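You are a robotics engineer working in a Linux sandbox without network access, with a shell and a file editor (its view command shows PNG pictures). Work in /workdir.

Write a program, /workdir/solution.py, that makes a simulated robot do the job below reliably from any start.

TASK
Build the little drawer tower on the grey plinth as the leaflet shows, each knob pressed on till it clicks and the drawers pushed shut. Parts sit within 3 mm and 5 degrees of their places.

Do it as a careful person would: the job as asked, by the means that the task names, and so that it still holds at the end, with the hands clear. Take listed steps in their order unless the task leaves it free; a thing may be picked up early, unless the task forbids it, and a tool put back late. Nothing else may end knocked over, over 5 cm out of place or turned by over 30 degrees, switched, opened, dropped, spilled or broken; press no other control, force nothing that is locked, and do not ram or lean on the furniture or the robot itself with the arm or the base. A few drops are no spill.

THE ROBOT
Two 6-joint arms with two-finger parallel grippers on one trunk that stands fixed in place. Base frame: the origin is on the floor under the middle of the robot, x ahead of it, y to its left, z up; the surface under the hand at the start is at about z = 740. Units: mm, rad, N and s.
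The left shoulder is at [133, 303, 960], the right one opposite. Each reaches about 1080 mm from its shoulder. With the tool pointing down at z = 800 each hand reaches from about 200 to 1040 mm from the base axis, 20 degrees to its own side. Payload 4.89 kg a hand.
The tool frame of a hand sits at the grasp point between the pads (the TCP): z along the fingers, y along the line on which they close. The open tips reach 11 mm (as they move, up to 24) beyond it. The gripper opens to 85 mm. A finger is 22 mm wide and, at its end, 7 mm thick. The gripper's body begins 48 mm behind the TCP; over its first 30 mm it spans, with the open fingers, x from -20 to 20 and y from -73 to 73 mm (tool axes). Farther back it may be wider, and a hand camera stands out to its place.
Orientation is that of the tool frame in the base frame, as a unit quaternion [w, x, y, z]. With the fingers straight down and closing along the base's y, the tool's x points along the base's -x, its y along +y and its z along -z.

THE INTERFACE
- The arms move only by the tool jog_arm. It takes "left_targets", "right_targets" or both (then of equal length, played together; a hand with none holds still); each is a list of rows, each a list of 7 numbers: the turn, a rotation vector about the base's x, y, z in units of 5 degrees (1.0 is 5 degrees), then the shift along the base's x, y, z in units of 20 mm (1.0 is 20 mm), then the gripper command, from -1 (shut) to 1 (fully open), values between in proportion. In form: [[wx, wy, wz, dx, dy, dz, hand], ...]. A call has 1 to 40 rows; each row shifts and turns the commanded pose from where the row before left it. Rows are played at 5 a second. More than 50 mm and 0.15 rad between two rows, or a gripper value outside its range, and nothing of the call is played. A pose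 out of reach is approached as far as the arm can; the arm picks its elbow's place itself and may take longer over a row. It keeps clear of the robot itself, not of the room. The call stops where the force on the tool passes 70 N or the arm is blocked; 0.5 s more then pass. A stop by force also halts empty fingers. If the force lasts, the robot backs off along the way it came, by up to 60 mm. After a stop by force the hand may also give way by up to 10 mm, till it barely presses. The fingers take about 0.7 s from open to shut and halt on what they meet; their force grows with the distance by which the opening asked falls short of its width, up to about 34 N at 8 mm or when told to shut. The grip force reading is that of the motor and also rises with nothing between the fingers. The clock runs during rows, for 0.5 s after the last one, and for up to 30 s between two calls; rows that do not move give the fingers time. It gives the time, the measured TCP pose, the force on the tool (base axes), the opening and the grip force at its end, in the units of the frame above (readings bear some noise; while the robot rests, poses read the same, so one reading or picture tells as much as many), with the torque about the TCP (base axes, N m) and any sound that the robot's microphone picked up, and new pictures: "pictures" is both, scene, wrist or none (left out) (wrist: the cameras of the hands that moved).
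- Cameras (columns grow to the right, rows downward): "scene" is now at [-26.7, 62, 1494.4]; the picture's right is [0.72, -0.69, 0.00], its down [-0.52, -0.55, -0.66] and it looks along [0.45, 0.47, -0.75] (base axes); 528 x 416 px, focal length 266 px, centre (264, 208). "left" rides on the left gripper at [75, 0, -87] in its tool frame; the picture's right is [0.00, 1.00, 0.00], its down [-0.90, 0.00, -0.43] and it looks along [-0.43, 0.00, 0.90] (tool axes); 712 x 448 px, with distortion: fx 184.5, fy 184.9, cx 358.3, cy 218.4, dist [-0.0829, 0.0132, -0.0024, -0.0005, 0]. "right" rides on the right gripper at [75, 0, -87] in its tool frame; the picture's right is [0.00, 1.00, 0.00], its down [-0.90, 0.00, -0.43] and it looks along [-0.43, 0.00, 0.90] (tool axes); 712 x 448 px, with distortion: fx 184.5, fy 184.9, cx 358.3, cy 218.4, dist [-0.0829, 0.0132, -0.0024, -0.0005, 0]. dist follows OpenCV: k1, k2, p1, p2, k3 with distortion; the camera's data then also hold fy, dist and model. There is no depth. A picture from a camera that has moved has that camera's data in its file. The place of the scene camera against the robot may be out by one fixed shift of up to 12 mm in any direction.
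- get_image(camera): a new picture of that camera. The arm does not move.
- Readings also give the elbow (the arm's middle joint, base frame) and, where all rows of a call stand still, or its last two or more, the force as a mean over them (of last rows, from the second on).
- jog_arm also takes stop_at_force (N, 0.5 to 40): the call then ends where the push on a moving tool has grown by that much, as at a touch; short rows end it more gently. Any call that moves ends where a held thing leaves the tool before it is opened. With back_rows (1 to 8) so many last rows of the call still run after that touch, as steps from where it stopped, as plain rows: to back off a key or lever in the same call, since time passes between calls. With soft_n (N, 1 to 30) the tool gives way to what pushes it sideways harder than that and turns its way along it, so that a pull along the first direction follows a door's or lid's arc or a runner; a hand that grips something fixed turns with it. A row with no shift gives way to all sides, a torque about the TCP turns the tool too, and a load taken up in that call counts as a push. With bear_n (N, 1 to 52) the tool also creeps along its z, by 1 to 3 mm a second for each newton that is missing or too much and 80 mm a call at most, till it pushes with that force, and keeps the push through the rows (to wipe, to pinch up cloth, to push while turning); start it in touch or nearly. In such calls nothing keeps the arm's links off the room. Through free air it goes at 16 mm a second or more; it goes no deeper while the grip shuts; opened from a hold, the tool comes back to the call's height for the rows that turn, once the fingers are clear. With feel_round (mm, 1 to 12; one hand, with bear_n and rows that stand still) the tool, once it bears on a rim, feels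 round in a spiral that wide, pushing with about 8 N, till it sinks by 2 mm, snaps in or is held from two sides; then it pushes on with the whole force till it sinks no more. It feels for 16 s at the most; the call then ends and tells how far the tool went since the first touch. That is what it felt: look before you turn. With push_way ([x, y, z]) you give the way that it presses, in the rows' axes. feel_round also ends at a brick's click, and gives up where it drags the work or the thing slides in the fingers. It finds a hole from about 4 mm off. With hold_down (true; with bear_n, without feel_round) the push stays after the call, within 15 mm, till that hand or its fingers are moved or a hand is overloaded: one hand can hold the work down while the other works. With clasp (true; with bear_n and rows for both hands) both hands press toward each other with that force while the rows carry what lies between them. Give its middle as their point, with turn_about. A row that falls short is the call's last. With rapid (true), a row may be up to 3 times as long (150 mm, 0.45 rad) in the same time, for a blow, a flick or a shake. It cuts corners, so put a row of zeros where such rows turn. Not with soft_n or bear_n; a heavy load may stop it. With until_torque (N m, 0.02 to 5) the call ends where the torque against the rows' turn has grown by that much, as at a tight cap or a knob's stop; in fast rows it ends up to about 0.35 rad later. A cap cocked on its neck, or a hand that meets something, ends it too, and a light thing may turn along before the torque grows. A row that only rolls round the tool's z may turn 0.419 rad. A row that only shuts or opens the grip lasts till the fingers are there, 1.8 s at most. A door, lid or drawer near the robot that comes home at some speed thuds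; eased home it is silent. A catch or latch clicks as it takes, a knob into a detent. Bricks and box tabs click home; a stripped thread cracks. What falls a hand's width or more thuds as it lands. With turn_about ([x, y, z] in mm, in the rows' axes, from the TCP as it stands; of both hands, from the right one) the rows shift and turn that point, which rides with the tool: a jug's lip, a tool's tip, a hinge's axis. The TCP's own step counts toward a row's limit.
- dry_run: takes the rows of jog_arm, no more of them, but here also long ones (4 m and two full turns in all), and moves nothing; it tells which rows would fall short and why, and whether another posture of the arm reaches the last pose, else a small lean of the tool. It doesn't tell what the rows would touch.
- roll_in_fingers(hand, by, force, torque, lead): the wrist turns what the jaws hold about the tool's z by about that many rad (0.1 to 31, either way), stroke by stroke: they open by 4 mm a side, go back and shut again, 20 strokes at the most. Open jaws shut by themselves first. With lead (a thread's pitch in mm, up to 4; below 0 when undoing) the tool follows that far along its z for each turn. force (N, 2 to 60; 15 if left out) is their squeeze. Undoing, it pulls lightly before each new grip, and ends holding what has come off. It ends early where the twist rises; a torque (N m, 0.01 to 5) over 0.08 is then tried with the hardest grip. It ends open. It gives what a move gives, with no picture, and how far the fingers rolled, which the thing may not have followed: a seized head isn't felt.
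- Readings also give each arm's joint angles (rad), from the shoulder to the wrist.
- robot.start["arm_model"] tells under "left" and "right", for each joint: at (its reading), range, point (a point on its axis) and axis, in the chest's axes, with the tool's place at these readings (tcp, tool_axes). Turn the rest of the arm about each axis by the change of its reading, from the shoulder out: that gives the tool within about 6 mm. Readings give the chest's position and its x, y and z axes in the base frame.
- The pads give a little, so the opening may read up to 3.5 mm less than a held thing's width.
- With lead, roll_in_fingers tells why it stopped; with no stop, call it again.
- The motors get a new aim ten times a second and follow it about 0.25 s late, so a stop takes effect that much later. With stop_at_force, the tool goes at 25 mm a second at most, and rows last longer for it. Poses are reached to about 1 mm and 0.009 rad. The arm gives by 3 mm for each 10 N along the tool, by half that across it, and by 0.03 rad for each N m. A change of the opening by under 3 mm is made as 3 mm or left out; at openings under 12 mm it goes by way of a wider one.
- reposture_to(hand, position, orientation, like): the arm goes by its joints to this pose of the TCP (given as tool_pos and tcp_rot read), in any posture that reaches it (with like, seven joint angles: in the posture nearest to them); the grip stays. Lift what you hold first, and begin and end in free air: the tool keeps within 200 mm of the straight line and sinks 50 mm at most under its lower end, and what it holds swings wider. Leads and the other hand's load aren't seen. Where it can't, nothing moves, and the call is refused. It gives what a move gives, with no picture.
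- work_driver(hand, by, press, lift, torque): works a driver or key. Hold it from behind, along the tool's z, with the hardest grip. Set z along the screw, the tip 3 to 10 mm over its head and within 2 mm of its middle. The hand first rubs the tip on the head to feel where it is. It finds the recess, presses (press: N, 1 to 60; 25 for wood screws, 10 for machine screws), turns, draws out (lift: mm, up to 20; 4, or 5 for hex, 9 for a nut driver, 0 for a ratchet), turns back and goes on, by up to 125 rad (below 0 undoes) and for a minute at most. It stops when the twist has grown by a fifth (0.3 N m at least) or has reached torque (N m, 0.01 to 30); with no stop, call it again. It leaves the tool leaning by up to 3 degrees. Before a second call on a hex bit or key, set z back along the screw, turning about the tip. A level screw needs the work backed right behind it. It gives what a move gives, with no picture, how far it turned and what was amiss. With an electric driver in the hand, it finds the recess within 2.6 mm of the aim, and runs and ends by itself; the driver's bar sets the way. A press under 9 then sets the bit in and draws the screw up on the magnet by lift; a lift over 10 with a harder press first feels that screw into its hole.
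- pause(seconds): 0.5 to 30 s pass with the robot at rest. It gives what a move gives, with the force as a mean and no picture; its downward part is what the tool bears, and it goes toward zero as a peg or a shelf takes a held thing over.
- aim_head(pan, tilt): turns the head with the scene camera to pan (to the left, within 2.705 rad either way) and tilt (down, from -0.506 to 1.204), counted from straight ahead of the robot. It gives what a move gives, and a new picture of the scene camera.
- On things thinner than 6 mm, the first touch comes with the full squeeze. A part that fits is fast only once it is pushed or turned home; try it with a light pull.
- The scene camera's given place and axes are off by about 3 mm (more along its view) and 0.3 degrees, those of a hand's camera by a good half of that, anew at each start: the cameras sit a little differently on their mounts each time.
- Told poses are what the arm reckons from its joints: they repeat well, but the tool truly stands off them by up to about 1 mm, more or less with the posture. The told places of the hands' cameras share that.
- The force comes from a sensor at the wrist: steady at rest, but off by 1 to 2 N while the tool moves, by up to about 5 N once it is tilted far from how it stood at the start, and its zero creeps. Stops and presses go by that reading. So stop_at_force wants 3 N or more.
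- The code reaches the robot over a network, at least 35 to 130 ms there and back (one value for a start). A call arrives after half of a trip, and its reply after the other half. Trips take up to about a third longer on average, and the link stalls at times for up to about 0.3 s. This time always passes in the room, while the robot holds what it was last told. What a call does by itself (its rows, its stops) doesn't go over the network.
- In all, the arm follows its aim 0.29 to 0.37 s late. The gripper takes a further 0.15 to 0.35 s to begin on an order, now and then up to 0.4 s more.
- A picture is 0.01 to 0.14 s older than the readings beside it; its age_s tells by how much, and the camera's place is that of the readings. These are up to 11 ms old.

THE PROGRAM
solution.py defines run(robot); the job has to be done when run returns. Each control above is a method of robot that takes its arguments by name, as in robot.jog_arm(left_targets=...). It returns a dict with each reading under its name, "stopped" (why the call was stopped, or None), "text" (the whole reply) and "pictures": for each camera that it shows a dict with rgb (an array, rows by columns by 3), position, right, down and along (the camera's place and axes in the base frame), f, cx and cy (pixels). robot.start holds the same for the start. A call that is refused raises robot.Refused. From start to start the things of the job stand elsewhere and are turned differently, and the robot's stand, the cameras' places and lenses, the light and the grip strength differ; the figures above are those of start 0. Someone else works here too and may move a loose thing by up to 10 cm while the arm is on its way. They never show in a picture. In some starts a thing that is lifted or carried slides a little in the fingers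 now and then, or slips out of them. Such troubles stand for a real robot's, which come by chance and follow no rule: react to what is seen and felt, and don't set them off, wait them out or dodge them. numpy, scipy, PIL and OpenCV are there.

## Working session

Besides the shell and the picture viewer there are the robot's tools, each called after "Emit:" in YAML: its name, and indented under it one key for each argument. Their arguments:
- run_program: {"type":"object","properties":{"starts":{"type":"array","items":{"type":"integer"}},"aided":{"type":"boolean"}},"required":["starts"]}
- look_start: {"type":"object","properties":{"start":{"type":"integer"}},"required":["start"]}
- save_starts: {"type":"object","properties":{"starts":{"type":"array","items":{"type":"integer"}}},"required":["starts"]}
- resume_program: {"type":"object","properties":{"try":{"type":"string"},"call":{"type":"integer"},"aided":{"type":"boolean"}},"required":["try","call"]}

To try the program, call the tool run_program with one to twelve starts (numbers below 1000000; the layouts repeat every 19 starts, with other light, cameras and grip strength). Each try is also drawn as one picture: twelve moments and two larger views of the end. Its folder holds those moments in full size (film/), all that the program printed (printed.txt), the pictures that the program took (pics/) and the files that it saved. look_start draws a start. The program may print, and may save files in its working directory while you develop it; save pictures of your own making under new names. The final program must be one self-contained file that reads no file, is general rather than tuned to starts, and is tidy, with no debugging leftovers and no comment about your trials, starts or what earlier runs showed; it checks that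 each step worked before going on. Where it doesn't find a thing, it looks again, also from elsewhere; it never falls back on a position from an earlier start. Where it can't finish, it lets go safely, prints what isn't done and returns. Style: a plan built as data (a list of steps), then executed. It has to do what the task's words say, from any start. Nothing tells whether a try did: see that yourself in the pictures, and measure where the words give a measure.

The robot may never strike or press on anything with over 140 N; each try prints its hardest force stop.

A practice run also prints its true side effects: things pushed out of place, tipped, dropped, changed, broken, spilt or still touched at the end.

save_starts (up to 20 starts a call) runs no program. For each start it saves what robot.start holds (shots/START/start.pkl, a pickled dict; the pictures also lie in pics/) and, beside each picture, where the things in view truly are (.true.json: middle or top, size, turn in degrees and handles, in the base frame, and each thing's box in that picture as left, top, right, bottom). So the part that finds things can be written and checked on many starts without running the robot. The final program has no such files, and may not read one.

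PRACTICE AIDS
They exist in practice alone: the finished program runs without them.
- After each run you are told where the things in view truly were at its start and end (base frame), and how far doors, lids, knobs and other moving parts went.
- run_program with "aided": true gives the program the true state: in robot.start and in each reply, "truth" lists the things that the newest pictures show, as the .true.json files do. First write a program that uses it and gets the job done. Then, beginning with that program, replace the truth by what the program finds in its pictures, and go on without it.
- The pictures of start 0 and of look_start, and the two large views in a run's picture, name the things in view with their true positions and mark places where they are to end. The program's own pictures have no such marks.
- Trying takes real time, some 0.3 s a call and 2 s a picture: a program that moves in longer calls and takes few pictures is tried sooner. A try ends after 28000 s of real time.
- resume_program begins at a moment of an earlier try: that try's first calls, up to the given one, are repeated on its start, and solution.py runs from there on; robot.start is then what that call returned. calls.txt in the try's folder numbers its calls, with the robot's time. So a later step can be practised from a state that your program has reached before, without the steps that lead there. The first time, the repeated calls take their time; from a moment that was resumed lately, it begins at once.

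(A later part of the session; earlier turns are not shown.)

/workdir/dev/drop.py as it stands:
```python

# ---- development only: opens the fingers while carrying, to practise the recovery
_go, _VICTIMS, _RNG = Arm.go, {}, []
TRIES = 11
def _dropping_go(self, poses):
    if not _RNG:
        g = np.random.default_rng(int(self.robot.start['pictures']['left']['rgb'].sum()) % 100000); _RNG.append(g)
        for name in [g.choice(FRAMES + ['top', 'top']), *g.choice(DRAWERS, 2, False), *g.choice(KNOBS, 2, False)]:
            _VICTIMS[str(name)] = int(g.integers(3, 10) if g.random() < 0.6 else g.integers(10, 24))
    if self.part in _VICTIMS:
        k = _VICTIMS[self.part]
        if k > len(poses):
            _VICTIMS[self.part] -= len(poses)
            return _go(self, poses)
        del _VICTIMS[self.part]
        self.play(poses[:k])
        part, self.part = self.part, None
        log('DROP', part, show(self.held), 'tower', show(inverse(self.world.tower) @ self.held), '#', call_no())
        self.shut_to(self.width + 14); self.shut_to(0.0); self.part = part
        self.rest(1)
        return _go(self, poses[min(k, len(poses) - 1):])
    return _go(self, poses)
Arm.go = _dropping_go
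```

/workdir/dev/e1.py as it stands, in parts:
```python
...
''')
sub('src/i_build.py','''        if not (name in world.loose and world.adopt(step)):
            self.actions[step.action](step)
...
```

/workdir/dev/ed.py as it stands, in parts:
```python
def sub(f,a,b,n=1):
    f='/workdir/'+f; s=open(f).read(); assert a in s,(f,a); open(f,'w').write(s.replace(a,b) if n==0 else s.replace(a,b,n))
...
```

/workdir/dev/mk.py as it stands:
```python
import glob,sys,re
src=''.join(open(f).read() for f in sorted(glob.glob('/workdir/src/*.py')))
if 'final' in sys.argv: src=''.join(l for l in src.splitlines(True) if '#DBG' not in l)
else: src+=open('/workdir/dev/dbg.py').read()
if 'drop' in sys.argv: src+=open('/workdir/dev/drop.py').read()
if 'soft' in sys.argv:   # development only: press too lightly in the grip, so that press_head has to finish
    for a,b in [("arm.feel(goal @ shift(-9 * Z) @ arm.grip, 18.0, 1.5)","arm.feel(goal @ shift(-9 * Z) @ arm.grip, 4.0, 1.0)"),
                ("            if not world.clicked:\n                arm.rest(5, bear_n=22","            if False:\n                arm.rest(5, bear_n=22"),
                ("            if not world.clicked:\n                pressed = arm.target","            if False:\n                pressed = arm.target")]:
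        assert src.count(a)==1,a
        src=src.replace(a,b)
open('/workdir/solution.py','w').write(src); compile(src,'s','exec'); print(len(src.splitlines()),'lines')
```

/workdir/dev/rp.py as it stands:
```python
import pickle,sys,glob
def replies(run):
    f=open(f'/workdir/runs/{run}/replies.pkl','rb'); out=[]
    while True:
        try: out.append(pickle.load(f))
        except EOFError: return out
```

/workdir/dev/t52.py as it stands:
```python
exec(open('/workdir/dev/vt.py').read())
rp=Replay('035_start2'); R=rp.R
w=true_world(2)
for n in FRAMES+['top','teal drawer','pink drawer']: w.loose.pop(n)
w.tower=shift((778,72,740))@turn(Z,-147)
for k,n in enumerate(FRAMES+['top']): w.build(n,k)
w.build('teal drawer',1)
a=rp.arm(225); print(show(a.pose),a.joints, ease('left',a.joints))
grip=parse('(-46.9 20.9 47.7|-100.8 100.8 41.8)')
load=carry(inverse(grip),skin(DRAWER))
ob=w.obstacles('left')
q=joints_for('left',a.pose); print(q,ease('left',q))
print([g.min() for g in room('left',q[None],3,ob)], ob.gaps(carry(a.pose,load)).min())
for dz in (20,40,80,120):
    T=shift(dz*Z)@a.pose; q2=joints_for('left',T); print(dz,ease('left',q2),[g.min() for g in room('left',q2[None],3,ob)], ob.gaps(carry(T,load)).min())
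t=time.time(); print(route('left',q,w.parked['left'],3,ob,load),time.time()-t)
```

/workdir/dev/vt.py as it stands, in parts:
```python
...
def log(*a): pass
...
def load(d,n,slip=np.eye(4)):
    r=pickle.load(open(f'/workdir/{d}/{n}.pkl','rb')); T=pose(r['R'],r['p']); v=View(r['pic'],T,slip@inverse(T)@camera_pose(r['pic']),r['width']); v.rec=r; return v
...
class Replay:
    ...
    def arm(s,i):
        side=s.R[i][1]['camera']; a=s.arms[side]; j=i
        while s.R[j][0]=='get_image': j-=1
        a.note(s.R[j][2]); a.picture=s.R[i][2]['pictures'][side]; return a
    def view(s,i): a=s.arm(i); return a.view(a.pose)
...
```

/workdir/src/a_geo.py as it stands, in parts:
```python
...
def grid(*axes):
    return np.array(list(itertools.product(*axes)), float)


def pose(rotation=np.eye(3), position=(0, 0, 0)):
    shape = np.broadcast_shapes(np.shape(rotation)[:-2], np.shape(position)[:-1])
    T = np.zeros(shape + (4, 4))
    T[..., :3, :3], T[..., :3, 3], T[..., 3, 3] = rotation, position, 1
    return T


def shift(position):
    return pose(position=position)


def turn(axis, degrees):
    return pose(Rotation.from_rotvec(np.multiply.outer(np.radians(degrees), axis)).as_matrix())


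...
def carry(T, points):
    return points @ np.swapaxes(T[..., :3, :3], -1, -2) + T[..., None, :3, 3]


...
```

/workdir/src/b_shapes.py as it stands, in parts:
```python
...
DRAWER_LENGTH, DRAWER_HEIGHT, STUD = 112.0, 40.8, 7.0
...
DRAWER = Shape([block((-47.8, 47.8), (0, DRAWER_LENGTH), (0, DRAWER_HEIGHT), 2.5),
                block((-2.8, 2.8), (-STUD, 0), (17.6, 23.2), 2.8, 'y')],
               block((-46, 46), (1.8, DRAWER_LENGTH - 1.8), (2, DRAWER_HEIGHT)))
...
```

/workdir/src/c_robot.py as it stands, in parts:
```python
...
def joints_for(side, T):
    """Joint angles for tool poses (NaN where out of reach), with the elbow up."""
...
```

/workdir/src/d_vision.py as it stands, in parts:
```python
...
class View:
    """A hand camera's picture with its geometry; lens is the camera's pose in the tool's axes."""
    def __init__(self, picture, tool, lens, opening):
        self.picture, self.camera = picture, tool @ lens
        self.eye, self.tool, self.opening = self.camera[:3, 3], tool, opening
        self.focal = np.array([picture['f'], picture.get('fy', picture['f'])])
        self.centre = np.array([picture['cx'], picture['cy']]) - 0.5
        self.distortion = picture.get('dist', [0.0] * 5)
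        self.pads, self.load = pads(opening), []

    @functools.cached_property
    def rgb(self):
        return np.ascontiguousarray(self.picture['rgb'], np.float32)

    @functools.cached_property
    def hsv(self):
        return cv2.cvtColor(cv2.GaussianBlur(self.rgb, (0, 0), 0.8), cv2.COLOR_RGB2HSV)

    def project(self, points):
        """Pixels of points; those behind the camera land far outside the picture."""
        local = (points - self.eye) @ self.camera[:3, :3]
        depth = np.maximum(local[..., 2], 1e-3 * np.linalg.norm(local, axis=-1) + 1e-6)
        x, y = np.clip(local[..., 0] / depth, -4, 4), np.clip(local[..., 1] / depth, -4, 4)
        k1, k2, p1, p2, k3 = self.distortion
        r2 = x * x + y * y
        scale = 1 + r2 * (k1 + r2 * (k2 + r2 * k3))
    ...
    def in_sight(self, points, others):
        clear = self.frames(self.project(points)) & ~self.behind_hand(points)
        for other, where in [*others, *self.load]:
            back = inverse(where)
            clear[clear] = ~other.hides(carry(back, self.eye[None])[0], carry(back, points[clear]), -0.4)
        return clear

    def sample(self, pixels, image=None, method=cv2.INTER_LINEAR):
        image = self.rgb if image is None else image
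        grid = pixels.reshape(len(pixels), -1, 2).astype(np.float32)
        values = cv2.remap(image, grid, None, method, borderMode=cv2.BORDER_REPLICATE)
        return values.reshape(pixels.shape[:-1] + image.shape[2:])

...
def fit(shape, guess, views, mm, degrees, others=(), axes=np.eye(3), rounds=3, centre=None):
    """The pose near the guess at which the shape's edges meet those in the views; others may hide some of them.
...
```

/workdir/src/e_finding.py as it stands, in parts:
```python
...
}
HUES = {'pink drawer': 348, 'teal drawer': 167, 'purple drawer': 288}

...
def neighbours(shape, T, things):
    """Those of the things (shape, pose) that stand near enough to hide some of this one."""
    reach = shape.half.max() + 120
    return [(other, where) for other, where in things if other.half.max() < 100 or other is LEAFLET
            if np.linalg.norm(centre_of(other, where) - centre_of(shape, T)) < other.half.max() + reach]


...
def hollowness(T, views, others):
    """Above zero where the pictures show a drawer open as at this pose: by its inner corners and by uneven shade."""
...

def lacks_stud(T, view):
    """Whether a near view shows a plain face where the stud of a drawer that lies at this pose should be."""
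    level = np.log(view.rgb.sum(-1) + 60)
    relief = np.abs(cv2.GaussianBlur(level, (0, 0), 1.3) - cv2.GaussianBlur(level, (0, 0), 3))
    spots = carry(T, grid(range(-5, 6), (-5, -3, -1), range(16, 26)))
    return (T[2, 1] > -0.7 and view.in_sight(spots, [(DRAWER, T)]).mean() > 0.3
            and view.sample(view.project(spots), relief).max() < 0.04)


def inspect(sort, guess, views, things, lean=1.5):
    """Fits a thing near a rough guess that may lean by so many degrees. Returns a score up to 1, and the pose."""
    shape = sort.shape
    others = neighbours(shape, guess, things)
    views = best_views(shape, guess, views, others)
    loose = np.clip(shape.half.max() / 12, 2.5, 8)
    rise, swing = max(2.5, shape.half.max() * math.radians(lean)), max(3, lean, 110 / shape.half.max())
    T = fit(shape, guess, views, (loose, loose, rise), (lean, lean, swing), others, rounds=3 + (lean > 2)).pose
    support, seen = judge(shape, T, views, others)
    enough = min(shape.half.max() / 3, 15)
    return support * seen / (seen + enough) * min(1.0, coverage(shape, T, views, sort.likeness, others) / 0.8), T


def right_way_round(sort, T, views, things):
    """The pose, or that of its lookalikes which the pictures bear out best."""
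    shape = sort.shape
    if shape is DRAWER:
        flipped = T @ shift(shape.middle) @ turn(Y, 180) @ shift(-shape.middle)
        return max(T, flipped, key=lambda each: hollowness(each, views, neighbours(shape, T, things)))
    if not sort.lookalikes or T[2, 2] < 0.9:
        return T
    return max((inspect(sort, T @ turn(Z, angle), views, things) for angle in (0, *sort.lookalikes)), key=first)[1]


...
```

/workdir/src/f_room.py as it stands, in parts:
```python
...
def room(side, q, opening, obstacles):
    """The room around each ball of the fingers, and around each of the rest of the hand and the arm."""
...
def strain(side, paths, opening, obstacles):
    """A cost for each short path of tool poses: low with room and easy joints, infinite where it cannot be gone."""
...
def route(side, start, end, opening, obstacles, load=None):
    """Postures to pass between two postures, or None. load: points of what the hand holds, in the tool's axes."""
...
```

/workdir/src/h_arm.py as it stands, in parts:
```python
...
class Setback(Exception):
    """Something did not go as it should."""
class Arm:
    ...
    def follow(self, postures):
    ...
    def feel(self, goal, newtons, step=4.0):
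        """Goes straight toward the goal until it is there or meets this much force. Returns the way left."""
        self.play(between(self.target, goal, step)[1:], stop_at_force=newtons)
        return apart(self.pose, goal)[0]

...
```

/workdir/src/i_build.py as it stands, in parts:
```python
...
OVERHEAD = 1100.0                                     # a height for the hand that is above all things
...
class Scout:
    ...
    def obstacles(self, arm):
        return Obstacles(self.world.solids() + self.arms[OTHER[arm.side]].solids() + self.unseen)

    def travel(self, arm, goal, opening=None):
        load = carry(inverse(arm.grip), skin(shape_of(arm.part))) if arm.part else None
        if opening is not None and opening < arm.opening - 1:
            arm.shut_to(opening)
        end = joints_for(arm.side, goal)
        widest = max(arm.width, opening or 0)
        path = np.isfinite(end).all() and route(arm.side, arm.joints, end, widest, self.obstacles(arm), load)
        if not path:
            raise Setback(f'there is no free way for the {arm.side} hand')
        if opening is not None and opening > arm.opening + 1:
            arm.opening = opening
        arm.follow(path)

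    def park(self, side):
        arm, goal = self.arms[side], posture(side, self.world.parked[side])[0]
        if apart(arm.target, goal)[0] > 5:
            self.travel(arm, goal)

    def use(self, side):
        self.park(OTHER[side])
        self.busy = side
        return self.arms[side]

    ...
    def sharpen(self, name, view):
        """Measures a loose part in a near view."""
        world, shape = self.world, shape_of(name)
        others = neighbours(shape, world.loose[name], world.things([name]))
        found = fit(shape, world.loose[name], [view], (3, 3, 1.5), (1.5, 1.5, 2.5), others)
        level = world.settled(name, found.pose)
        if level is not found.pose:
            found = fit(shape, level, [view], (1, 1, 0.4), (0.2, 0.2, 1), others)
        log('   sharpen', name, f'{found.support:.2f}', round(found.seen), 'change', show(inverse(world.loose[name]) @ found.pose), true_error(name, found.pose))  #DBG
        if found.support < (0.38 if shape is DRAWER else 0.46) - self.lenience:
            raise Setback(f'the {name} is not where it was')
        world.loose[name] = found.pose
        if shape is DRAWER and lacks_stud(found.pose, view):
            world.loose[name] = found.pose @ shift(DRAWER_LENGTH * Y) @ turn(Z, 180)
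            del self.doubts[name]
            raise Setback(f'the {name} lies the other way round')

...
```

View /workdir/pics/a.png

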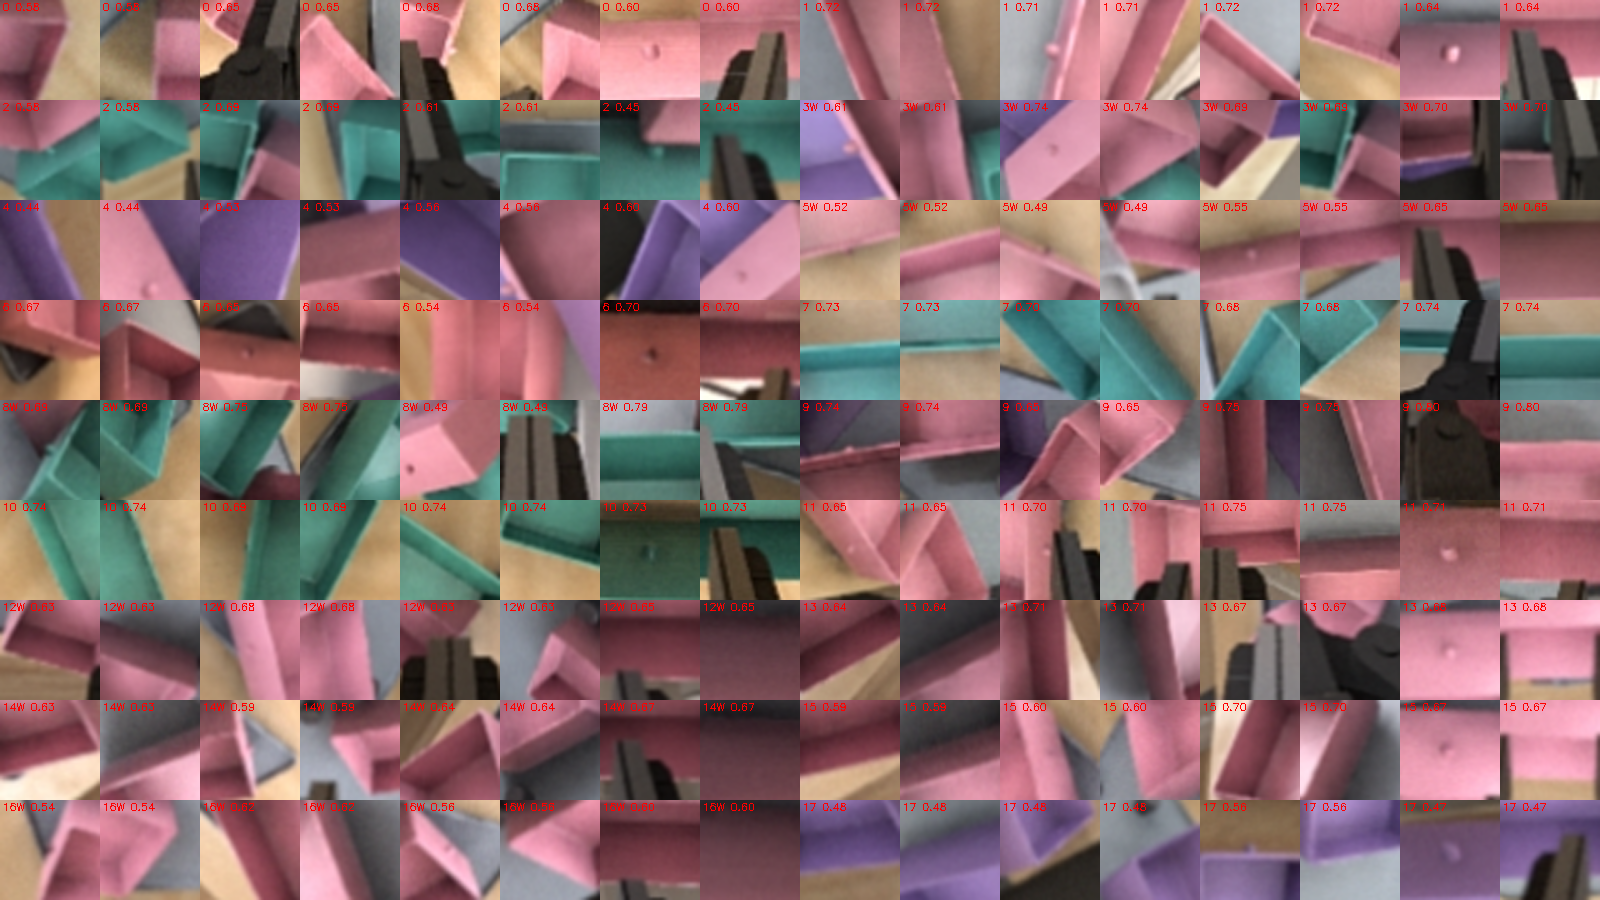

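```bash
cd /workdir; cat > dev/t55.py <<'EOF'
exec(open('/workdir/dev/vt.py').read())
cases=pickle.load(open('/workdir/data/lying.pkl','rb'))
REV=shift(DRAWER_LENGTH*Y)@turn(Z,180)
def relief(T,view):
    spots=grid(range(-3,4),(-6,-4,-2),range(18,24))
    trio=carry(T,spots+np.outer((0,-9,9),X)[:,None])
    seen=view.in_sight(trio.reshape(-1,3),[(DRAWER,T)]).reshape(3,-1)[1:].all(0)
    if seen.mean()<0.3: return np.nan,0
    level=np.log(cv2.GaussianBlur(view.rgb,(0,0),0.8)+20)
    a,b,c=view.sample(view.project(trio[:,seen]),level)
    d=np.sqrt(np.maximum(np.sum((a-b)*(a-c),-1),0)/3)
    return np.percentile(d,90), np.linalg.norm(view.eye-T[:3,3])
for k,c in enumerate(cases):
    T=c['T']@(REV if c['wrong'] else np.eye(4))
    vs=[View(*v) for v in c['views']][-4:]+([View(*c['near'])] if c['near'] else [])
    out=[[],[]]
    for v in vs:
        f=fit(DRAWER,c['T'],[v],(3,3,1.5),(1.5,1.5,2.5)); P0=f.pose@(REV if c['wrong'] else np.eye(4))
        for j,P in enumerate((P0,P0@REV)):
            r,d=relief(P,v)
            if d: out[j].append(f'{r*1000:.0f}@{d:.0f}')
    print(k,'W' if c['wrong'] else ' ','front',*out[0],'  | back',*out[1])
EOF
OMP_NUM_THREADS=1 python dev/t55.py
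```

```text
0   front 181@392 208@190   | back 59@324 39@374
1   front 199@273 24@331 377@191   | back 34@322 21@328
2   front 73@334 209@389 355@372 295@191   | back 25@374
3 W front 174@297 122@290   | back 129@413
4   front   | back 7@280 20@347 42@340 10@341
5 W front 58@288 83@332 156@338 156@333   | back 16@191
6   front 419@319 141@400 115@336 313@193   | back 0@380
7   front   | back 224@176 23@335 21@321 14@355
8 W front 0@346 293@343 60@426   | back 7@398 0@218
9   front 26@284 336@335   | back 80@340 16@367 53@279
10   front 65@324 28@328 183@190   | back 2@292 55@331 55@325 26@326
11   front 129@371 252@184   | back 14@379
12 W front 187@352 33@328   | back 0@392 0@188
13   front 86@329 139@213   | back 33@297 33@342
14 W front 128@346 14@402   | back 48@323 17@359 0@186
15   front 159@380 76@379 190@210   | back 35@305 17@363
16 W front 285@374 83@375   | back 0@372 0@338 0@183
17   front 159@291 166@352 183@191   | back 0@329 9@431
```

```bash
cd /workdir; cp -r src dev/src_bak_035; cd dev; cat ed.py; python - <<'EOF'
from ed import *
sub('src/d_vision.py','''    @functools.cached_property
    def hsv(self):
        return cv2.cvtColor(cv2.GaussianBlur(self.rgb, (0, 0), 0.8), cv2.COLOR_RGB2HSV)
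''','''    @functools.cached_property
    def smooth(self):
        return cv2.GaussianBlur(self.rgb, (0, 0), 0.8)

    @functools.cached_property
    def hsv(self):
        return cv2.cvtColor(self.smooth, cv2.COLOR_RGB2HSV)
''')
s=open('/workdir/src/e_finding.py').read()
a=s.index('def lacks_stud'); b=s.index('def inspect')
s=s[:a]+'''def studdedness(T, views, others):
    """Above zero where the pictures show a stud on a drawer that lies at this pose; below, where its place is plain."""
    spots = carry(T, grid(range(-3, 4), (-6, -4, -2), range(18, 24)) + np.outer((0, -9, 9), X)[:, None])
    votes = 0.0
    for view in views:
        shown = spots[:, view.in_sight(spots[1:], [(DRAWER, T), *others]).all(0)]
        if shown.size > 0.3 * spots.size:
            stud, left, right = np.log(view.sample(view.project(shown), view.smooth) + 20)
            relief = np.percentile(np.sqrt(np.maximum(np.mean((stud - left) * (stud - right), -1), 0)), 90)
            votes += (min(relief, 0.15) - 0.06) * (300 / np.linalg.norm(view.eye - T[:3, 3])) ** 2
    return votes


'''+s[b:]
open('/workdir/src/e_finding.py','w').write(s)
sub('src/e_finding.py','''        flipped = T @ shift(shape.middle) @ turn(Y, 180) @ shift(-shape.middle)
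        return max(T, flipped, key=lambda each: hollowness(each, views, neighbours(shape, T, things)))
''','''        others = neighbours(shape, T, things)
        T = max(T, T @ OVERTURNED, key=lambda each: hollowness(each, views, others))
        return T if T[2, 1] < -0.7 else max(T, T @ REVERSED, key=lambda each: studdedness(each, views, others))
''')
sub('src/e_finding.py','''HUES = {''','''OVERTURNED, REVERSED = shift(DRAWER_HEIGHT * Z) @ turn(Y, 180), shift(DRAWER_LENGTH * Y) @ turn(Z, 180)   # of a drawer
HUES = {''')
sub('src/i_build.py','''        if shape is DRAWER and lacks_stud(found.pose, view):
            world.loose[name] = found.pose @ shift(DRAWER_LENGTH * Y) @ turn(Z, 180)
''','''        if shape is DRAWER and found.pose[2, 1] > -0.7 and studdedness(found.pose, [view], others) < -0.06:
            world.loose[name] = found.pose @ REVERSED
''')
EOF
cd ..; cat > dev/t55.py <<'EOF'
exec(open('/workdir/dev/vt.py').read())
cases=pickle.load(open('/workdir/data/lying.pkl','rb'))
print(DRAWER.middle)
for k,c in enumerate(cases):
    T=c['T']@(REVERSED if c['wrong'] else np.eye(4))
    vs=[View(*v) for v in c['views']]
    if c['near']: vs=[v for v in vs if np.linalg.norm(v.eye-View(*c['near']).eye)>1]
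    vs=vs[-3:]
    s=[studdedness(P,vs,[]) for P in (T,T@REVERSED)]
    n=[]
    if c['near']:
        v=View(*c['near']); f=fit(DRAWER,c['T'],[v],(3,3,1.5),(1.5,1.5,2.5)); n=[studdedness(f.pose,[v],[])]
    print(k,'W' if c['wrong'] else ' ',np.round(s,3),'OK' if s[0]>s[1] else 'BAD',np.round(n,3))
EOF
OMP_NUM_THREADS=1 python dev/t55.py
```

```text
def sub(f,a,b,n=1):
    f='/workdir/'+f; s=open(f).read(); assert a in s,(f,a); open(f,'w').write(s.replace(a,b) if n==0 else s.replace(a,b,n))
def between_(f,a,b,new):
    f='/workdir/'+f; s=open(f).read(); i=s.index(a); j=s.index(b,i) if b else len(s); open(f,'w').write(s[:i]+new+s[j:])
[ 0.  52.5 20.4]
0   [ 0.05 -0.01] OK [0.22]
1   [ 0.09 -0.07] OK [0.22]
2   [ 0.11 -0.01] OK [0.22]
3 W [0.07 0.04] OK []
4   [ 0.   -0.09] OK []
5 W [0.16 0.  ] OK [-0.11]
6   [ 0.08 -0.04] OK [0.22]
7   [ 0.   -0.11] OK [0.]
8 W [ 0.07 -0.03] OK [-0.11]
9   [ 0.07 -0.07] OK [0.]
10   [-0.01 -0.06] OK [0.22]
11   [ 0.04 -0.03] OK [0.24]
12 W [-0.02 -0.04] OK [-0.15]
13   [ 0.   -0.05] OK [0.16]
14 W [-0.03 -0.04] OK [-0.16]
15   [ 0.01 -0.05] OK [0.18]
16 W [ 0.08 -0.05] OK [-0.16]
17   [ 0.07 -0.07] OK [0.22]
```

```bash
cd /workdir; grep -h SETBACK runs/0{29,30,33,34}_*/log.txt | sed -E 's/SETBACK [0-9]+ //; s/(pink|teal|purple) //; s/ [0-9] / /' | sort | uniq -c | sort -rn; cd dev; python - <<'EOF'
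from ed import *
sub('src/i_build.py','''        if not path:
            raise Setback(f'there is no free way for the {arm.side} hand')
        if opening is not None and opening > arm.opening + 1:
            arm.opening = opening
        arm.follow(path)
''','''        if not path:
            self.rise(arm)
            raise Setback(f'there is no free way for the {arm.side} hand')
        if opening is not None and opening > arm.opening + 1:
            arm.opening = opening
        arm.follow(path)

    def rise(self, arm):
        """Takes a hand that may be hemmed in gently up to where it has room."""
        above = shift(np.outer((50, 100, 150), Z)) @ arm.target
        free = np.isfinite(strain(arm.side, above[:, None], arm.width, self.obstacles(arm)))
        free &= above[:, 2, 3] < OVERHEAD
        if free.any():
            arm.feel(above[free.argmax()], 5.0)
''')
EOF
cd ..; cat >> dev/t52.py <<'EOF'
above = shift(np.outer((50, 100, 150), Z)) @ a.pose
print(strain('left', above[:, None], 3, ob))
q=joints_for('left',above[0]); print(route('left',q,w.parked['left'],3,ob,load) is not None)
EOF
OMP_NUM_THREADS=1 python dev/t52.py | tail -4
```

```text
     50 the drawer did not go into its place
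     16 the drawer is not shut
      8 the tower is not where it was
      5 there is no free way for the right hand
      3 the frame is not where it was
      2 the top slipped out of the fingers
      2 the top is not where it was
      2 the top does not lie right in the fingers
      2 the knob is not where it was
      2 the fingers did not get hold of the frame 3
      2 the drawer does not lie right in the fingers
      1 there is no way to bring the frame to the tower
      1 there is no free way for the left hand
      1 the top did not go into its place
      1 the frame slipped out of the fingers
      1 the frame did not go into its place
      1 the fingers did not get hold of the top
      1 the fingers did not get hold of the knob 3
      1 the fingers did not get hold of the knob 2
      1 the fingers did not get hold of the knob 1
      1 the drawer slipped out of the fingers
120 0.31626798014652246 [np.float32(40.0), np.float32(40.0)] 40.0
None 5.210124731063843
[0.08 0.08 0.08]
True
```

```bash
cd /workdir; grep -B3 -A3 "no free way" runs/0{29,30,33,34}_*/log.txt | sed 's/runs\///; s/\/log.txt//' | cut -c1-150; python dev/mk.py drop
```

```text
030_start208-   in hand pink drawer 0.54 [0.54, 0.53, 0.53] 47 off (0.0 -0.2 1.2|0.0 0.0 0.0) w 2.9
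030_start208-   in hand pink drawer 0.54 [0.54, 0.53, 0.54] 47 off (-0.0 -0.2 1.3|0.0 0.0 0.0) w 2.9
030_start208-   vantage -0.3 [110.  55.  90. -20.] # 226
030_start208:SETBACK 226 there is no free way for the right hand
030_start208-   vantage -0.28 [110.  55.  90. -20.] # 226
030_start208:SETBACK 226 there is no free way for the right hand
030_start208-   vantage -0.3 [110.  55.  90. -20.] # 226
030_start208:SETBACK 226 there is no free way for the right hand
030_start208-   vantage -0.17 [-55.   0.  90.  20.] # 226
030_start208-   in hand pink drawer 0.48 [0.51, 0.52, 0.5] 47 off (0.0 0.0 1.4|0.2 0.0 0.1) w 2.9
030_start208-   tower 0.57 0.57 81 change (-0.7 1.3 0.8|-0.1 0.0 -0.3)  
--
030_start214-   SLID 0.31 0.47 (-1.6 -0.0 2.1|0.0 -3.0 0.0)
030_start214-   in hand pink drawer 0.47 [0.47, 0.47, 0.47] 48 off (0.0 -0.0 0.0|-0.0 -0.0 -0.0) w 2.8
030_start214-   vantage -0.52 [-110.   55.   45.   20.] # 270
030_start214:SETBACK 270 there is no free way for the left hand
030_start214-   vantage -0.49 [-110.   55.   45.   20.] # 270
030_start214-   in hand pink drawer 0.43 [0.44, 0.44, 0.44] 48 off (0.0 -0.5 0.6|0.2 0.0 -0.0) w 2.8
030_start214-   tower 0.48 0.48 131 change (1.5 -0.7 -0.4|-0.2 -0.1 -0.0)  
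--
034_start227-   in hand pink drawer 0.51 [0.51, 0.52, 0.51] 47 off (-0.0 -1.0 1.4|-0.1 0.0 0.0) w 2.9
034_start227-   in hand pink drawer 0.55 [0.55, 0.54, 0.54] 47 off (0.0 -0.9 1.5|-0.0 0.0 0.0) w 2.9
034_start227-   vantage -0.32 [110.  55.  90. -20.] # 176
034_start227:SETBACK 176 there is no free way for the right hand
034_start227-   vantage -0.24 [110.  55.  90. -20.] # 176
034_start227:SETBACK 176 there is no free way for the right hand
034_start227-   vantage -0.25 [-55.   0.  45.  20.] # 176
034_start227-   SLID 0.41 0.49 (-2.0 -0.0 2.3|0.0 1.5 -0.0)
034_start227-   in hand pink drawer 0.49 [0.49, 0.48, 0.5] 45 off (0.0 0.0 0.0|0.0 0.0 0.0) w 2.9
2211 lines
```

Emit:
run_program:
  starts: [1,2,3,8,9]
  aided: true

```text
start 1: the program ran to its end; ended at 971 s after 444 calls; force stops 0; side effects: none; picture: runs/036_start1/film.png
truly, at the start (base frame, mm): grey plinth middle [533.0, 166.0, 748.0], turned 139.0 degrees; tower frame middle [434.0, 372.0, 770.0], turned -91.0 degrees; little pink drawer middle [440.0, -15.0, 803.0], turned -90.0 degrees; tower frame middle [436.0, 524.0, 770.0], turned -91.0 degrees; little teal drawer middle [525.0, -15.0, 803.0], turned -90.0 degrees; tower frame middle [586.0, 370.0, 770.0], turned -91.0 degrees; little purple drawer middle [355.0, -15.0, 803.0], turned -90.0 degrees; tower top middle [588.0, 522.0, 757.0], turned -91.0 degrees; drawer knob middle [370.0, -120.0, 752.0], turned 90.0 degrees; drawer knob middle [533.0, -102.0, 752.0], turned -23.0 degrees; drawer knob middle [494.0, -174.0, 750.0], turned -33.0 degrees; drawer tray middle [440.0, -55.0, 745.0], turned -90.0 degrees; frame tray middle [511.0, 447.0, 745.0], turned -91.0 degrees; leaflet middle [886.0,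 99.0, 873.0], turned -101.0 degrees
truly, at the end (base frame, mm): grey plinth middle [534.0, 165.0, 748.0], turned 140.0 degrees; tower frame middle [533.0, 165.0, 822.0], turned 140.0 degrees; little pink drawer middle [537.0, 167.0, 773.0], turned 140.0 degrees; tower frame middle [533.0, 165.0, 868.0], turned 140.0 degrees; little teal drawer middle [536.0, 167.0, 819.0], turned 140.0 degrees; tower frame middle [534.0, 165.0, 776.0], turned 140.0 degrees; little purple drawer middle [536.0, 167.0, 865.0], turned 140.0 degrees; tower top middle [533.0, 164.0, 901.0], turned 140.0 degrees; drawer knob middle [577.0, 215.0, 773.0], turned 140.0 degrees; drawer knob middle [577.0, 215.0, 819.0], turned 140.0 degrees; drawer knob middle [577.0, 215.0, 865.0], turned 140.0 degrees

start 2: the program ran to its end; ended at 3440 s after 893 calls; force stops 0; side effects: tw purple on the floor; picture: runs/036_start2/film.png
truly, at the start (base frame, mm): grey plinth middle [779.0, 71.0, 748.0], turned -135.0 degrees; tower frame middle [862.0, 306.0, 770.0], turned -140.0 degrees; little pink drawer middle [604.0, 24.0, 803.0], turned -133.0 degrees; tower frame middle [978.0, 405.0, 770.0], turned -140.0 degrees; little teal drawer middle [716.0, -172.0, 799.0], turned -103.0 degrees; tower frame middle [961.0, 191.0, 770.0], turned -140.0 degrees; little purple drawer middle [543.0, 82.0, 803.0], turned -133.0 degrees; tower top middle [1076.0, 289.0, 757.0], turned -140.0 degrees; drawer knob middle [481.0, -4.0, 752.0], turned 47.0 degrees; drawer knob middle [580.0, -141.0, 752.0], turned 73.0 degrees; drawer knob middle [607.0, -71.0, 752.0], turned 124.0 degrees; drawer tray middle [577.0, -5.0, 745.0], turned -133.0 degrees
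truly, at the end (base frame, mm): grey plinth middle [780.0, 68.0, 748.0], turned -147.0 degrees; tower frame middle [780.0, 68.0, 822.0], turned -147.0 degrees; little pink drawer middle [778.0, 71.0, 773.0], turned -148.0 degrees; tower frame middle [780.0, 69.0, 868.0], turned -147.0 degrees; little teal drawer middle [722.0, -78.0, 796.0], turned -44.0 degrees; tower frame middle [781.0, 68.0, 776.0], turned -147.0 degrees; tower top middle [780.0, 69.0, 901.0], turned -147.0 degrees; drawer knob middle [580.0, -141.0, 752.0], turned 73.0 degrees; drawer knob middle [607.0, -71.0, 752.0], turned 124.0 degrees
Not done: slide in the teal drawer, as there is no way to bring the teal drawer to the tower.
Not done: push shut the teal drawer, as an earlier step failed.
Not done: slide in the purple drawer, as the purple drawer is not to be seen.
Not done: push shut the purple drawer, as an earlier step failed.
Not done: press on the knob 1, as there is no way to bring the knob 1 to the tower.
Not done: press on the knob 2, as an earlier step failed.
Not done: press on the knob 3, as an earlier step failed.
Not done: push shut the teal drawer, as an earlier step failed.
Not done: push shut the purple drawer, as an earlier step failed.

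start 3: the program ran to its end; ended at 1463 s after 641 calls; force stops 0; side effects: none; picture: runs/036_start3/film.png
truly, at the start (base frame, mm): grey plinth middle [857.0, 15.0, 748.0], turned -23.0 degrees; tower frame middle [886.0, 300.0, 770.0], turned -135.0 degrees; little pink drawer middle [653.0, -35.0, 803.0], turned -132.0 degrees; tower frame middle [994.0, 408.0, 770.0], turned -135.0 degrees; little teal drawer middle [696.0, -106.0, 803.0], turned 51.0 degrees; tower frame middle [994.0, 193.0, 770.0], turned -135.0 degrees; little purple drawer middle [590.0, 22.0, 803.0], turned -132.0 degrees; tower top middle [1101.0, 300.0, 757.0], turned -135.0 degrees; drawer knob middle [530.0, -65.0, 752.0], turned 48.0 degrees; drawer knob middle [554.0, -101.0, 752.0], turned -68.0 degrees; drawer knob middle [622.0, -183.0, 752.0], turned 29.0 degrees; drawer tray middle [626.0, -64.0, 745.0], turned -132.0 degrees
truly, at the end (base frame, mm): grey plinth middle [865.0, 17.0, 748.0], turned -44.0 degrees; tower frame middle [866.0, 18.0, 776.0], turned -44.0 degrees; little pink drawer middle [863.0, 15.0, 773.0], turned -44.0 degrees; tower frame middle [866.0, 18.0, 868.0], turned -44.0 degrees; little teal drawer middle [864.0, 15.0, 819.0], turned -44.0 degrees; tower frame middle [866.0, 18.0, 822.0], turned -44.0 degrees; little purple drawer middle [864.0, 15.0, 865.0], turned -44.0 degrees; tower top middle [866.0, 18.0, 901.0], turned 136.0 degrees; drawer knob middle [819.0, -30.0, 773.0], turned 136.0 degrees; drawer knob middle [820.0, -30.0, 819.0], turned -44.0 degrees; drawer knob middle [655.0, -209.0, 752.0], turned 180.0 degrees
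Not done: press on the knob 3, as there is no way to bring the knob 3 to the tower.

start 8: the program ran to its end; ended at 421 s after 160 calls; force stops 0; side effects: none; picture: runs/036_start8/film.png
truly, at the start (base frame, mm): grey plinth middle [814.0, -10.0, 748.0], turned 110.0 degrees; tower frame middle [888.0, 206.0, 770.0], turned -132.0 degrees; little pink drawer middle [654.0, -110.0, 803.0], turned -135.0 degrees; tower frame middle [990.0, 319.0, 770.0], turned -132.0 degrees; little teal drawer middle [714.0, -170.0, 803.0], turned -135.0 degrees; tower frame middle [1001.0, 104.0, 770.0], turned -132.0 degrees; little purple drawer middle [594.0, -49.0, 803.0], turned -135.0 degrees; tower top middle [1103.0, 217.0, 757.0], turned -132.0 degrees; drawer knob middle [530.0, -134.0, 752.0], turned 45.0 degrees; drawer knob middle [521.0, -213.0, 748.0], turned 24.0 degrees; drawer knob middle [573.0, -193.0, 752.0], turned 154.0 degrees; drawer tray middle [626.0, -138.0, 745.0], turned -135.0 degrees; frame tray middle [995.0, 211.0, 745.0], turned -132.0 degrees
truly, at the end (base frame, mm): grey plinth middle [815.0, 29.0, 748.0], turned 63.0 degrees; tower frame middle [815.0, 29.0, 776.0], turned -117.0 degrees; little pink drawer middle [654.0, -110.0, 803.0], turned -135.0 degrees; tower frame middle [816.0, 29.0, 868.0], turned -117.0 degrees; little teal drawer middle [714.0, -170.0, 803.0], turned -135.0 degrees; tower frame middle [815.0, 29.0, 822.0], turned -117.0 degrees; little purple drawer middle [594.0, -49.0, 803.0], turned -135.0 degrees; tower top middle [1009.0, 43.0, 763.0], turned -136.0 degrees
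Not done: stack the top, as there is no way to bring the top to the tower.
Not done: slide in the teal drawer, as an earlier step failed.
Not done: push shut the teal drawer, as an earlier step failed.
Not done: slide in the pink drawer, as an earlier step failed.
Not done: push shut the pink drawer, as an earlier step failed.
Not done: slide in the purple drawer, as an earlier step failed.
Not done: push shut the purple drawer, as an earlier step failed.
Not done: press on the knob 1, as an earlier step failed.
Not done: press on the knob 2, as an earlier step failed.
Not done: press on the knob 3, as an earlier step failed.
Not done: push shut the teal drawer, as an earlier step failed.
Not done: push shut the pink drawer, as an earlier step failed.
Not done: push shut the purple drawer, as an earlier step failed.

start 9: the program ran to its end; ended at 1530 s after 688 calls; force stops 0; side effects: none; picture: runs/036_start9/film.png
truly, at the start (base frame, mm): grey plinth middle [587.0, 512.0, 748.0], turned 138.0 degrees; tower frame middle [422.0, 728.0, 770.0], turned -92.0 degrees; little pink drawer middle [490.0, 335.0, 803.0], turned -90.0 degrees; tower frame middle [428.0, 880.0, 770.0], turned -92.0 degrees; little teal drawer middle [659.0, 228.0, 799.0], turned -99.0 degrees; tower frame middle [574.0, 722.0, 770.0], turned -92.0 degrees; little purple drawer middle [405.0, 335.0, 803.0], turned -90.0 degrees; tower top middle [580.0, 873.0, 757.0], turned -92.0 degrees; drawer knob middle [420.0, 230.0, 752.0], turned 90.0 degrees; drawer knob middle [543.0, 152.0, 748.0], turned -16.0 degrees; drawer knob middle [525.0, 209.0, 752.0], turned -54.0 degrees; frame tray middle [501.0, 801.0, 745.0], turned -92.0 degrees; drawer tray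 middle [490.0, 295.0, 745.0], turned -90.0 degrees
truly, at the end (base frame, mm): grey plinth middle [543.0, 489.0, 748.0], turned 160.0 degrees; tower frame middle [542.0, 489.0, 822.0], turned 160.0 degrees; little pink drawer middle [544.0, 492.0, 773.0], turned 160.0 degrees; tower frame middle [542.0, 488.0, 868.0], turned 160.0 degrees; little teal drawer middle [543.0, 492.0, 819.0], turned 160.0 degrees; tower frame middle [542.0, 489.0, 776.0], turned 160.0 degrees; little purple drawer middle [543.0, 492.0, 865.0], turned -20.0 degrees; tower top middle [542.0, 489.0, 901.0], turned 160.0 degrees; drawer knob middle [565.0, 551.0, 819.0], turned -20.0 degrees; drawer knob middle [565.0, 552.0, 773.0], turned 160.0 degrees
Not done: push shut the purple drawer, as the purple drawer is not shut.
Not done: press on the knob 3, as there is no way to bring the knob 3 to the tower.
Not done: push shut the purple drawer, as the purple drawer is not shut.
```

```bash
cd /workdir; for s in 9 8; do echo == $s; grep -n "DROP\|SETBACK\|refound\|stopover\|take \|sharpen" runs/036_start$s/log.txt | cut -c1-170 | awk '!seen[substr($0,index($0,":")+1)]++' | tail -n +$([ $s = 9 ] && echo 14 || echo 7) | head -50; done
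```

```text
== 9
86:  take frame 3 left 0.01 grip (-50.2 0.4 45.9|127.3 127.3 0.0) # 93
87:   sharpen frame 3 0.79 94 change (-0.4 0.2 0.4|0.4 -0.0 0.1) [true off [-0.1  0.4  0.9] yaw -0.3]
102:  take top left 0.05 grip (0.0 -59.6 39.2|180.0 0.0 0.0) # 111
103:   sharpen top 0.83 73 change (-0.3 0.3 0.1|0.1 -0.3 -0.1) [true off [ 0.1 -1.   0. ] yaw 179.7]
114:SETBACK 127 the top did not go into its place
121:SETBACK 135 the top did not go into its place
129:SETBACK 143 the top did not go into its place
141:SETBACK 157 the top did not go into its place
142:  stopover ('left', np.float64(0.9), '(707.2 353.1 740.0|0.0 0.0 80.0)')
145:  take top left 0.05 grip (0.0 -59.6 39.2|0.0 180.0 0.0) # 163
146:   sharpen top 0.76 74 change (-0.4 0.1 -0.2|0.0 -0.0 0.2) [true off [ 0.1 -1.   0.1] yaw 0.3]
161:  take teal drawer left 1.77 grip (-46.9 20.9 47.7|-100.8 100.8 41.8) # 181
162:   sharpen teal drawer 0.73 49 change (1.0 0.4 -1.6|0.3 -0.4 0.2) [true off [-1.2 -1.2  0.5] yaw 0.5]
167:DROP teal drawer (644.4 260.5 933.8|-70.9 70.5 -89.1) tower (-171.2 209.7 193.8|-54.4 -76.3 66.1) # 190
168:SETBACK 193 the teal drawer slipped out of the fingers
174:  refound teal drawer (578.3 259.9 758.2|-8.3 7.1 -97.1) [true off [-0.9  0.2 -0.4] yaw 0.7]
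175:  take teal drawer left 1.1 grip (46.9 25.9 42.3|-110.4 110.4 29.6) # 199
176:   sharpen teal drawer 0.62 59 change (-0.9 1.0 -1.8|1.6 -0.1 -0.9) [true off [-0.6  0.2 -0.8] yaw -0.1]
188:SETBACK 215 the teal drawer did not go into its place
195:SETBACK 223 the teal drawer did not go into its place
214:SETBACK 241 the teal drawer is not shut
220:  take pink drawer left 1.22 grip (46.9 25.9 42.3|-110.4 110.4 29.6) # 246
221:   sharpen pink drawer 0.63 56 change (-0.2 1.0 -0.7|-0.3 0.6 0.3) [true off [-1.2 -0.2  0.9] yaw -0.1]
244:  take purple drawer left 1.22 grip (46.9 25.9 42.3|-110.4 110.4 29.6) # 273
245:   sharpen purple drawer 0.64 58 change (-0.8 0.2 -1.1|0.2 -0.2 0.0) [true off [-1.3  0.2  0.8] yaw 0.2]
250:DROP purple drawer (395.7 345.6 932.6|-72.5 64.4 -76.1) tower (94.2 198.8 192.3|-52.9 -81.9 77.8) # 283
251:SETBACK 286 the purple drawer slipped out of the fingers
256:  refound purple drawer (351.5 268.5 750.8|-4.3 -9.8 65.7) [true off [ 5.8 -2.5  1.1] yaw -179.7]
257:  take purple drawer left 1.02 grip (-46.9 20.9 47.7|-100.8 -100.8 -41.8) # 292
258:   sharpen purple drawer 0.67 70 change (-0.7 0.4 0.4|0.2 1.6 0.0) [true off [ 5.3 -2.5  1.6] yaw -180.0]
268:SETBACK 308 the purple drawer did not go into its place
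289:SETBACK 326 the purple drawer is not shut
295:SETBACK 331 the purple drawer is not shut
301:SETBACK 336 the purple drawer is not shut
307:SETBACK 341 the purple drawer is not shut
313:SETBACK 346 the purple drawer is not shut
319:SETBACK 351 the purple drawer is not shut
325:SETBACK 356 the purple drawer is not shut
331:SETBACK 361 the purple drawer is not shut
337:SETBACK 366 the purple drawer is not shut
343:SETBACK 371 the purple drawer is not shut
349:SETBACK 376 the purple drawer is not shut
351:  take knob 1 left 4.55 grip (-9.4 0.0 27.5|166.3 0.0 68.9) # 376
352:   sharpen knob 1 0.67 7 change (-0.2 0.1 -0.1|-0.1 1.2 -0.0) [true off [-0.1 -0.1  0. ] yaw 15.3]
357:DROP knob 1 (589.9 574.2 947.0|-34.2 89.3 75.6) tower (-18.4 -85.7 206.6|77.8 46.0 -51.4) # 385
359:SETBACK 388 the knob 1 slipped out of the fingers
362:  refound knob 1 (629.2 552.9 757.4|-0.3 177.9 -1.5) [true off [-0.5 -0.2  1.4] yaw 79.2]
363:  stopover ('left', np.float64(7.9), '(589.8 303.9 754.2|104.1 37.9 -104.1)')
364:  take knob 1 left 7.9 grip (-17.5 -0.0 -7.7|-0.0 60.0 -0.0) # 394
365:   sharpen knob 1 0.71 11 change (-1.0 -1.4 1.3|-1.0 2.0 0.0) [true off [ 0.3 -1.5  0.1] yaw 79.2]
== 8
84:  take top left 1.82 grip (-62.5 42.1 41.5|110.4 110.4 -29.6) # 86
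85:   sharpen top 0.47 75 change (-0.4 0.2 0.0|-0.3 0.2 0.0) [true off [-1.7  0.3 -0.6] yaw -179.9]
90:DROP top (915.3 49.1 930.0|-0.3 4.8 61.2) tower (-62.7 80.7 189.6|-6.4 3.2 177.8) # 95
91:SETBACK 98 the top slipped out of the fingers
94:  refound top (1008.7 42.3 775.0|-163.0 -65.2 -2.8) [true off [-0.3  0.4 -1.2] yaw 179.5]
95:  stopover None
96:SETBACK 104 there is no way to bring the top to the tower
99:  refound top (1008.8 42.1 775.5|-162.3 -65.2 -3.1) [true off [-0.2  0.4 -0.7] yaw 179.7]
101:SETBACK 110 there is no way to bring the top to the tower
104:  refound top (1008.5 41.9 775.8|-162.3 -65.3 -3.3) [true off [-0.4  0.2 -0.4] yaw 179.7]
106:SETBACK 116 there is no way to bring the top to the tower
109:  refound top (1008.5 42.0 776.0|-162.1 -65.2 -2.9) [true off [-0.6  0.3 -0.2] yaw 179.7]
111:SETBACK 122 there is no way to bring the top to the tower
114:  refound top (1009.0 42.3 774.6|-162.4 -65.3 -3.0) [true off [ 0.   0.5 -1.6] yaw 179.7]
116:SETBACK 128 there is no way to bring the top to the tower
119:  refound top (1008.6 42.1 775.4|-162.3 -65.4 -3.2) [true off [-0.4  0.3 -0.8] yaw 179.7]
121:SETBACK 134 there is no way to bring the top to the tower
124:  refound top (1008.7 42.3 775.4|-161.7 -65.1 -2.9) [true off [-0.4  0.7 -0.8] yaw 179.7]
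126:SETBACK 140 there is no way to bring the top to the tower
129:  refound top (1008.5 42.0 775.5|-161.8 -65.1 -2.7) [true off [-0.6  0.4 -0.6] yaw 179.7]
131:SETBACK 146 there is no way to bring the top to the tower
134:  refound top (1008.8 41.7 774.9|-162.7 -65.1 -2.8) [true off [-0.2 -0.1 -1.3] yaw 179.5]
136:SETBACK 152 there is no way to bring the top to the tower
139:  refound top (1008.7 41.9 775.4|-162.3 -65.1 -2.9) [true off [-0.4  0.1 -0.8] yaw 179.6]
141:SETBACK 158 there is no way to bring the top to the tower
```

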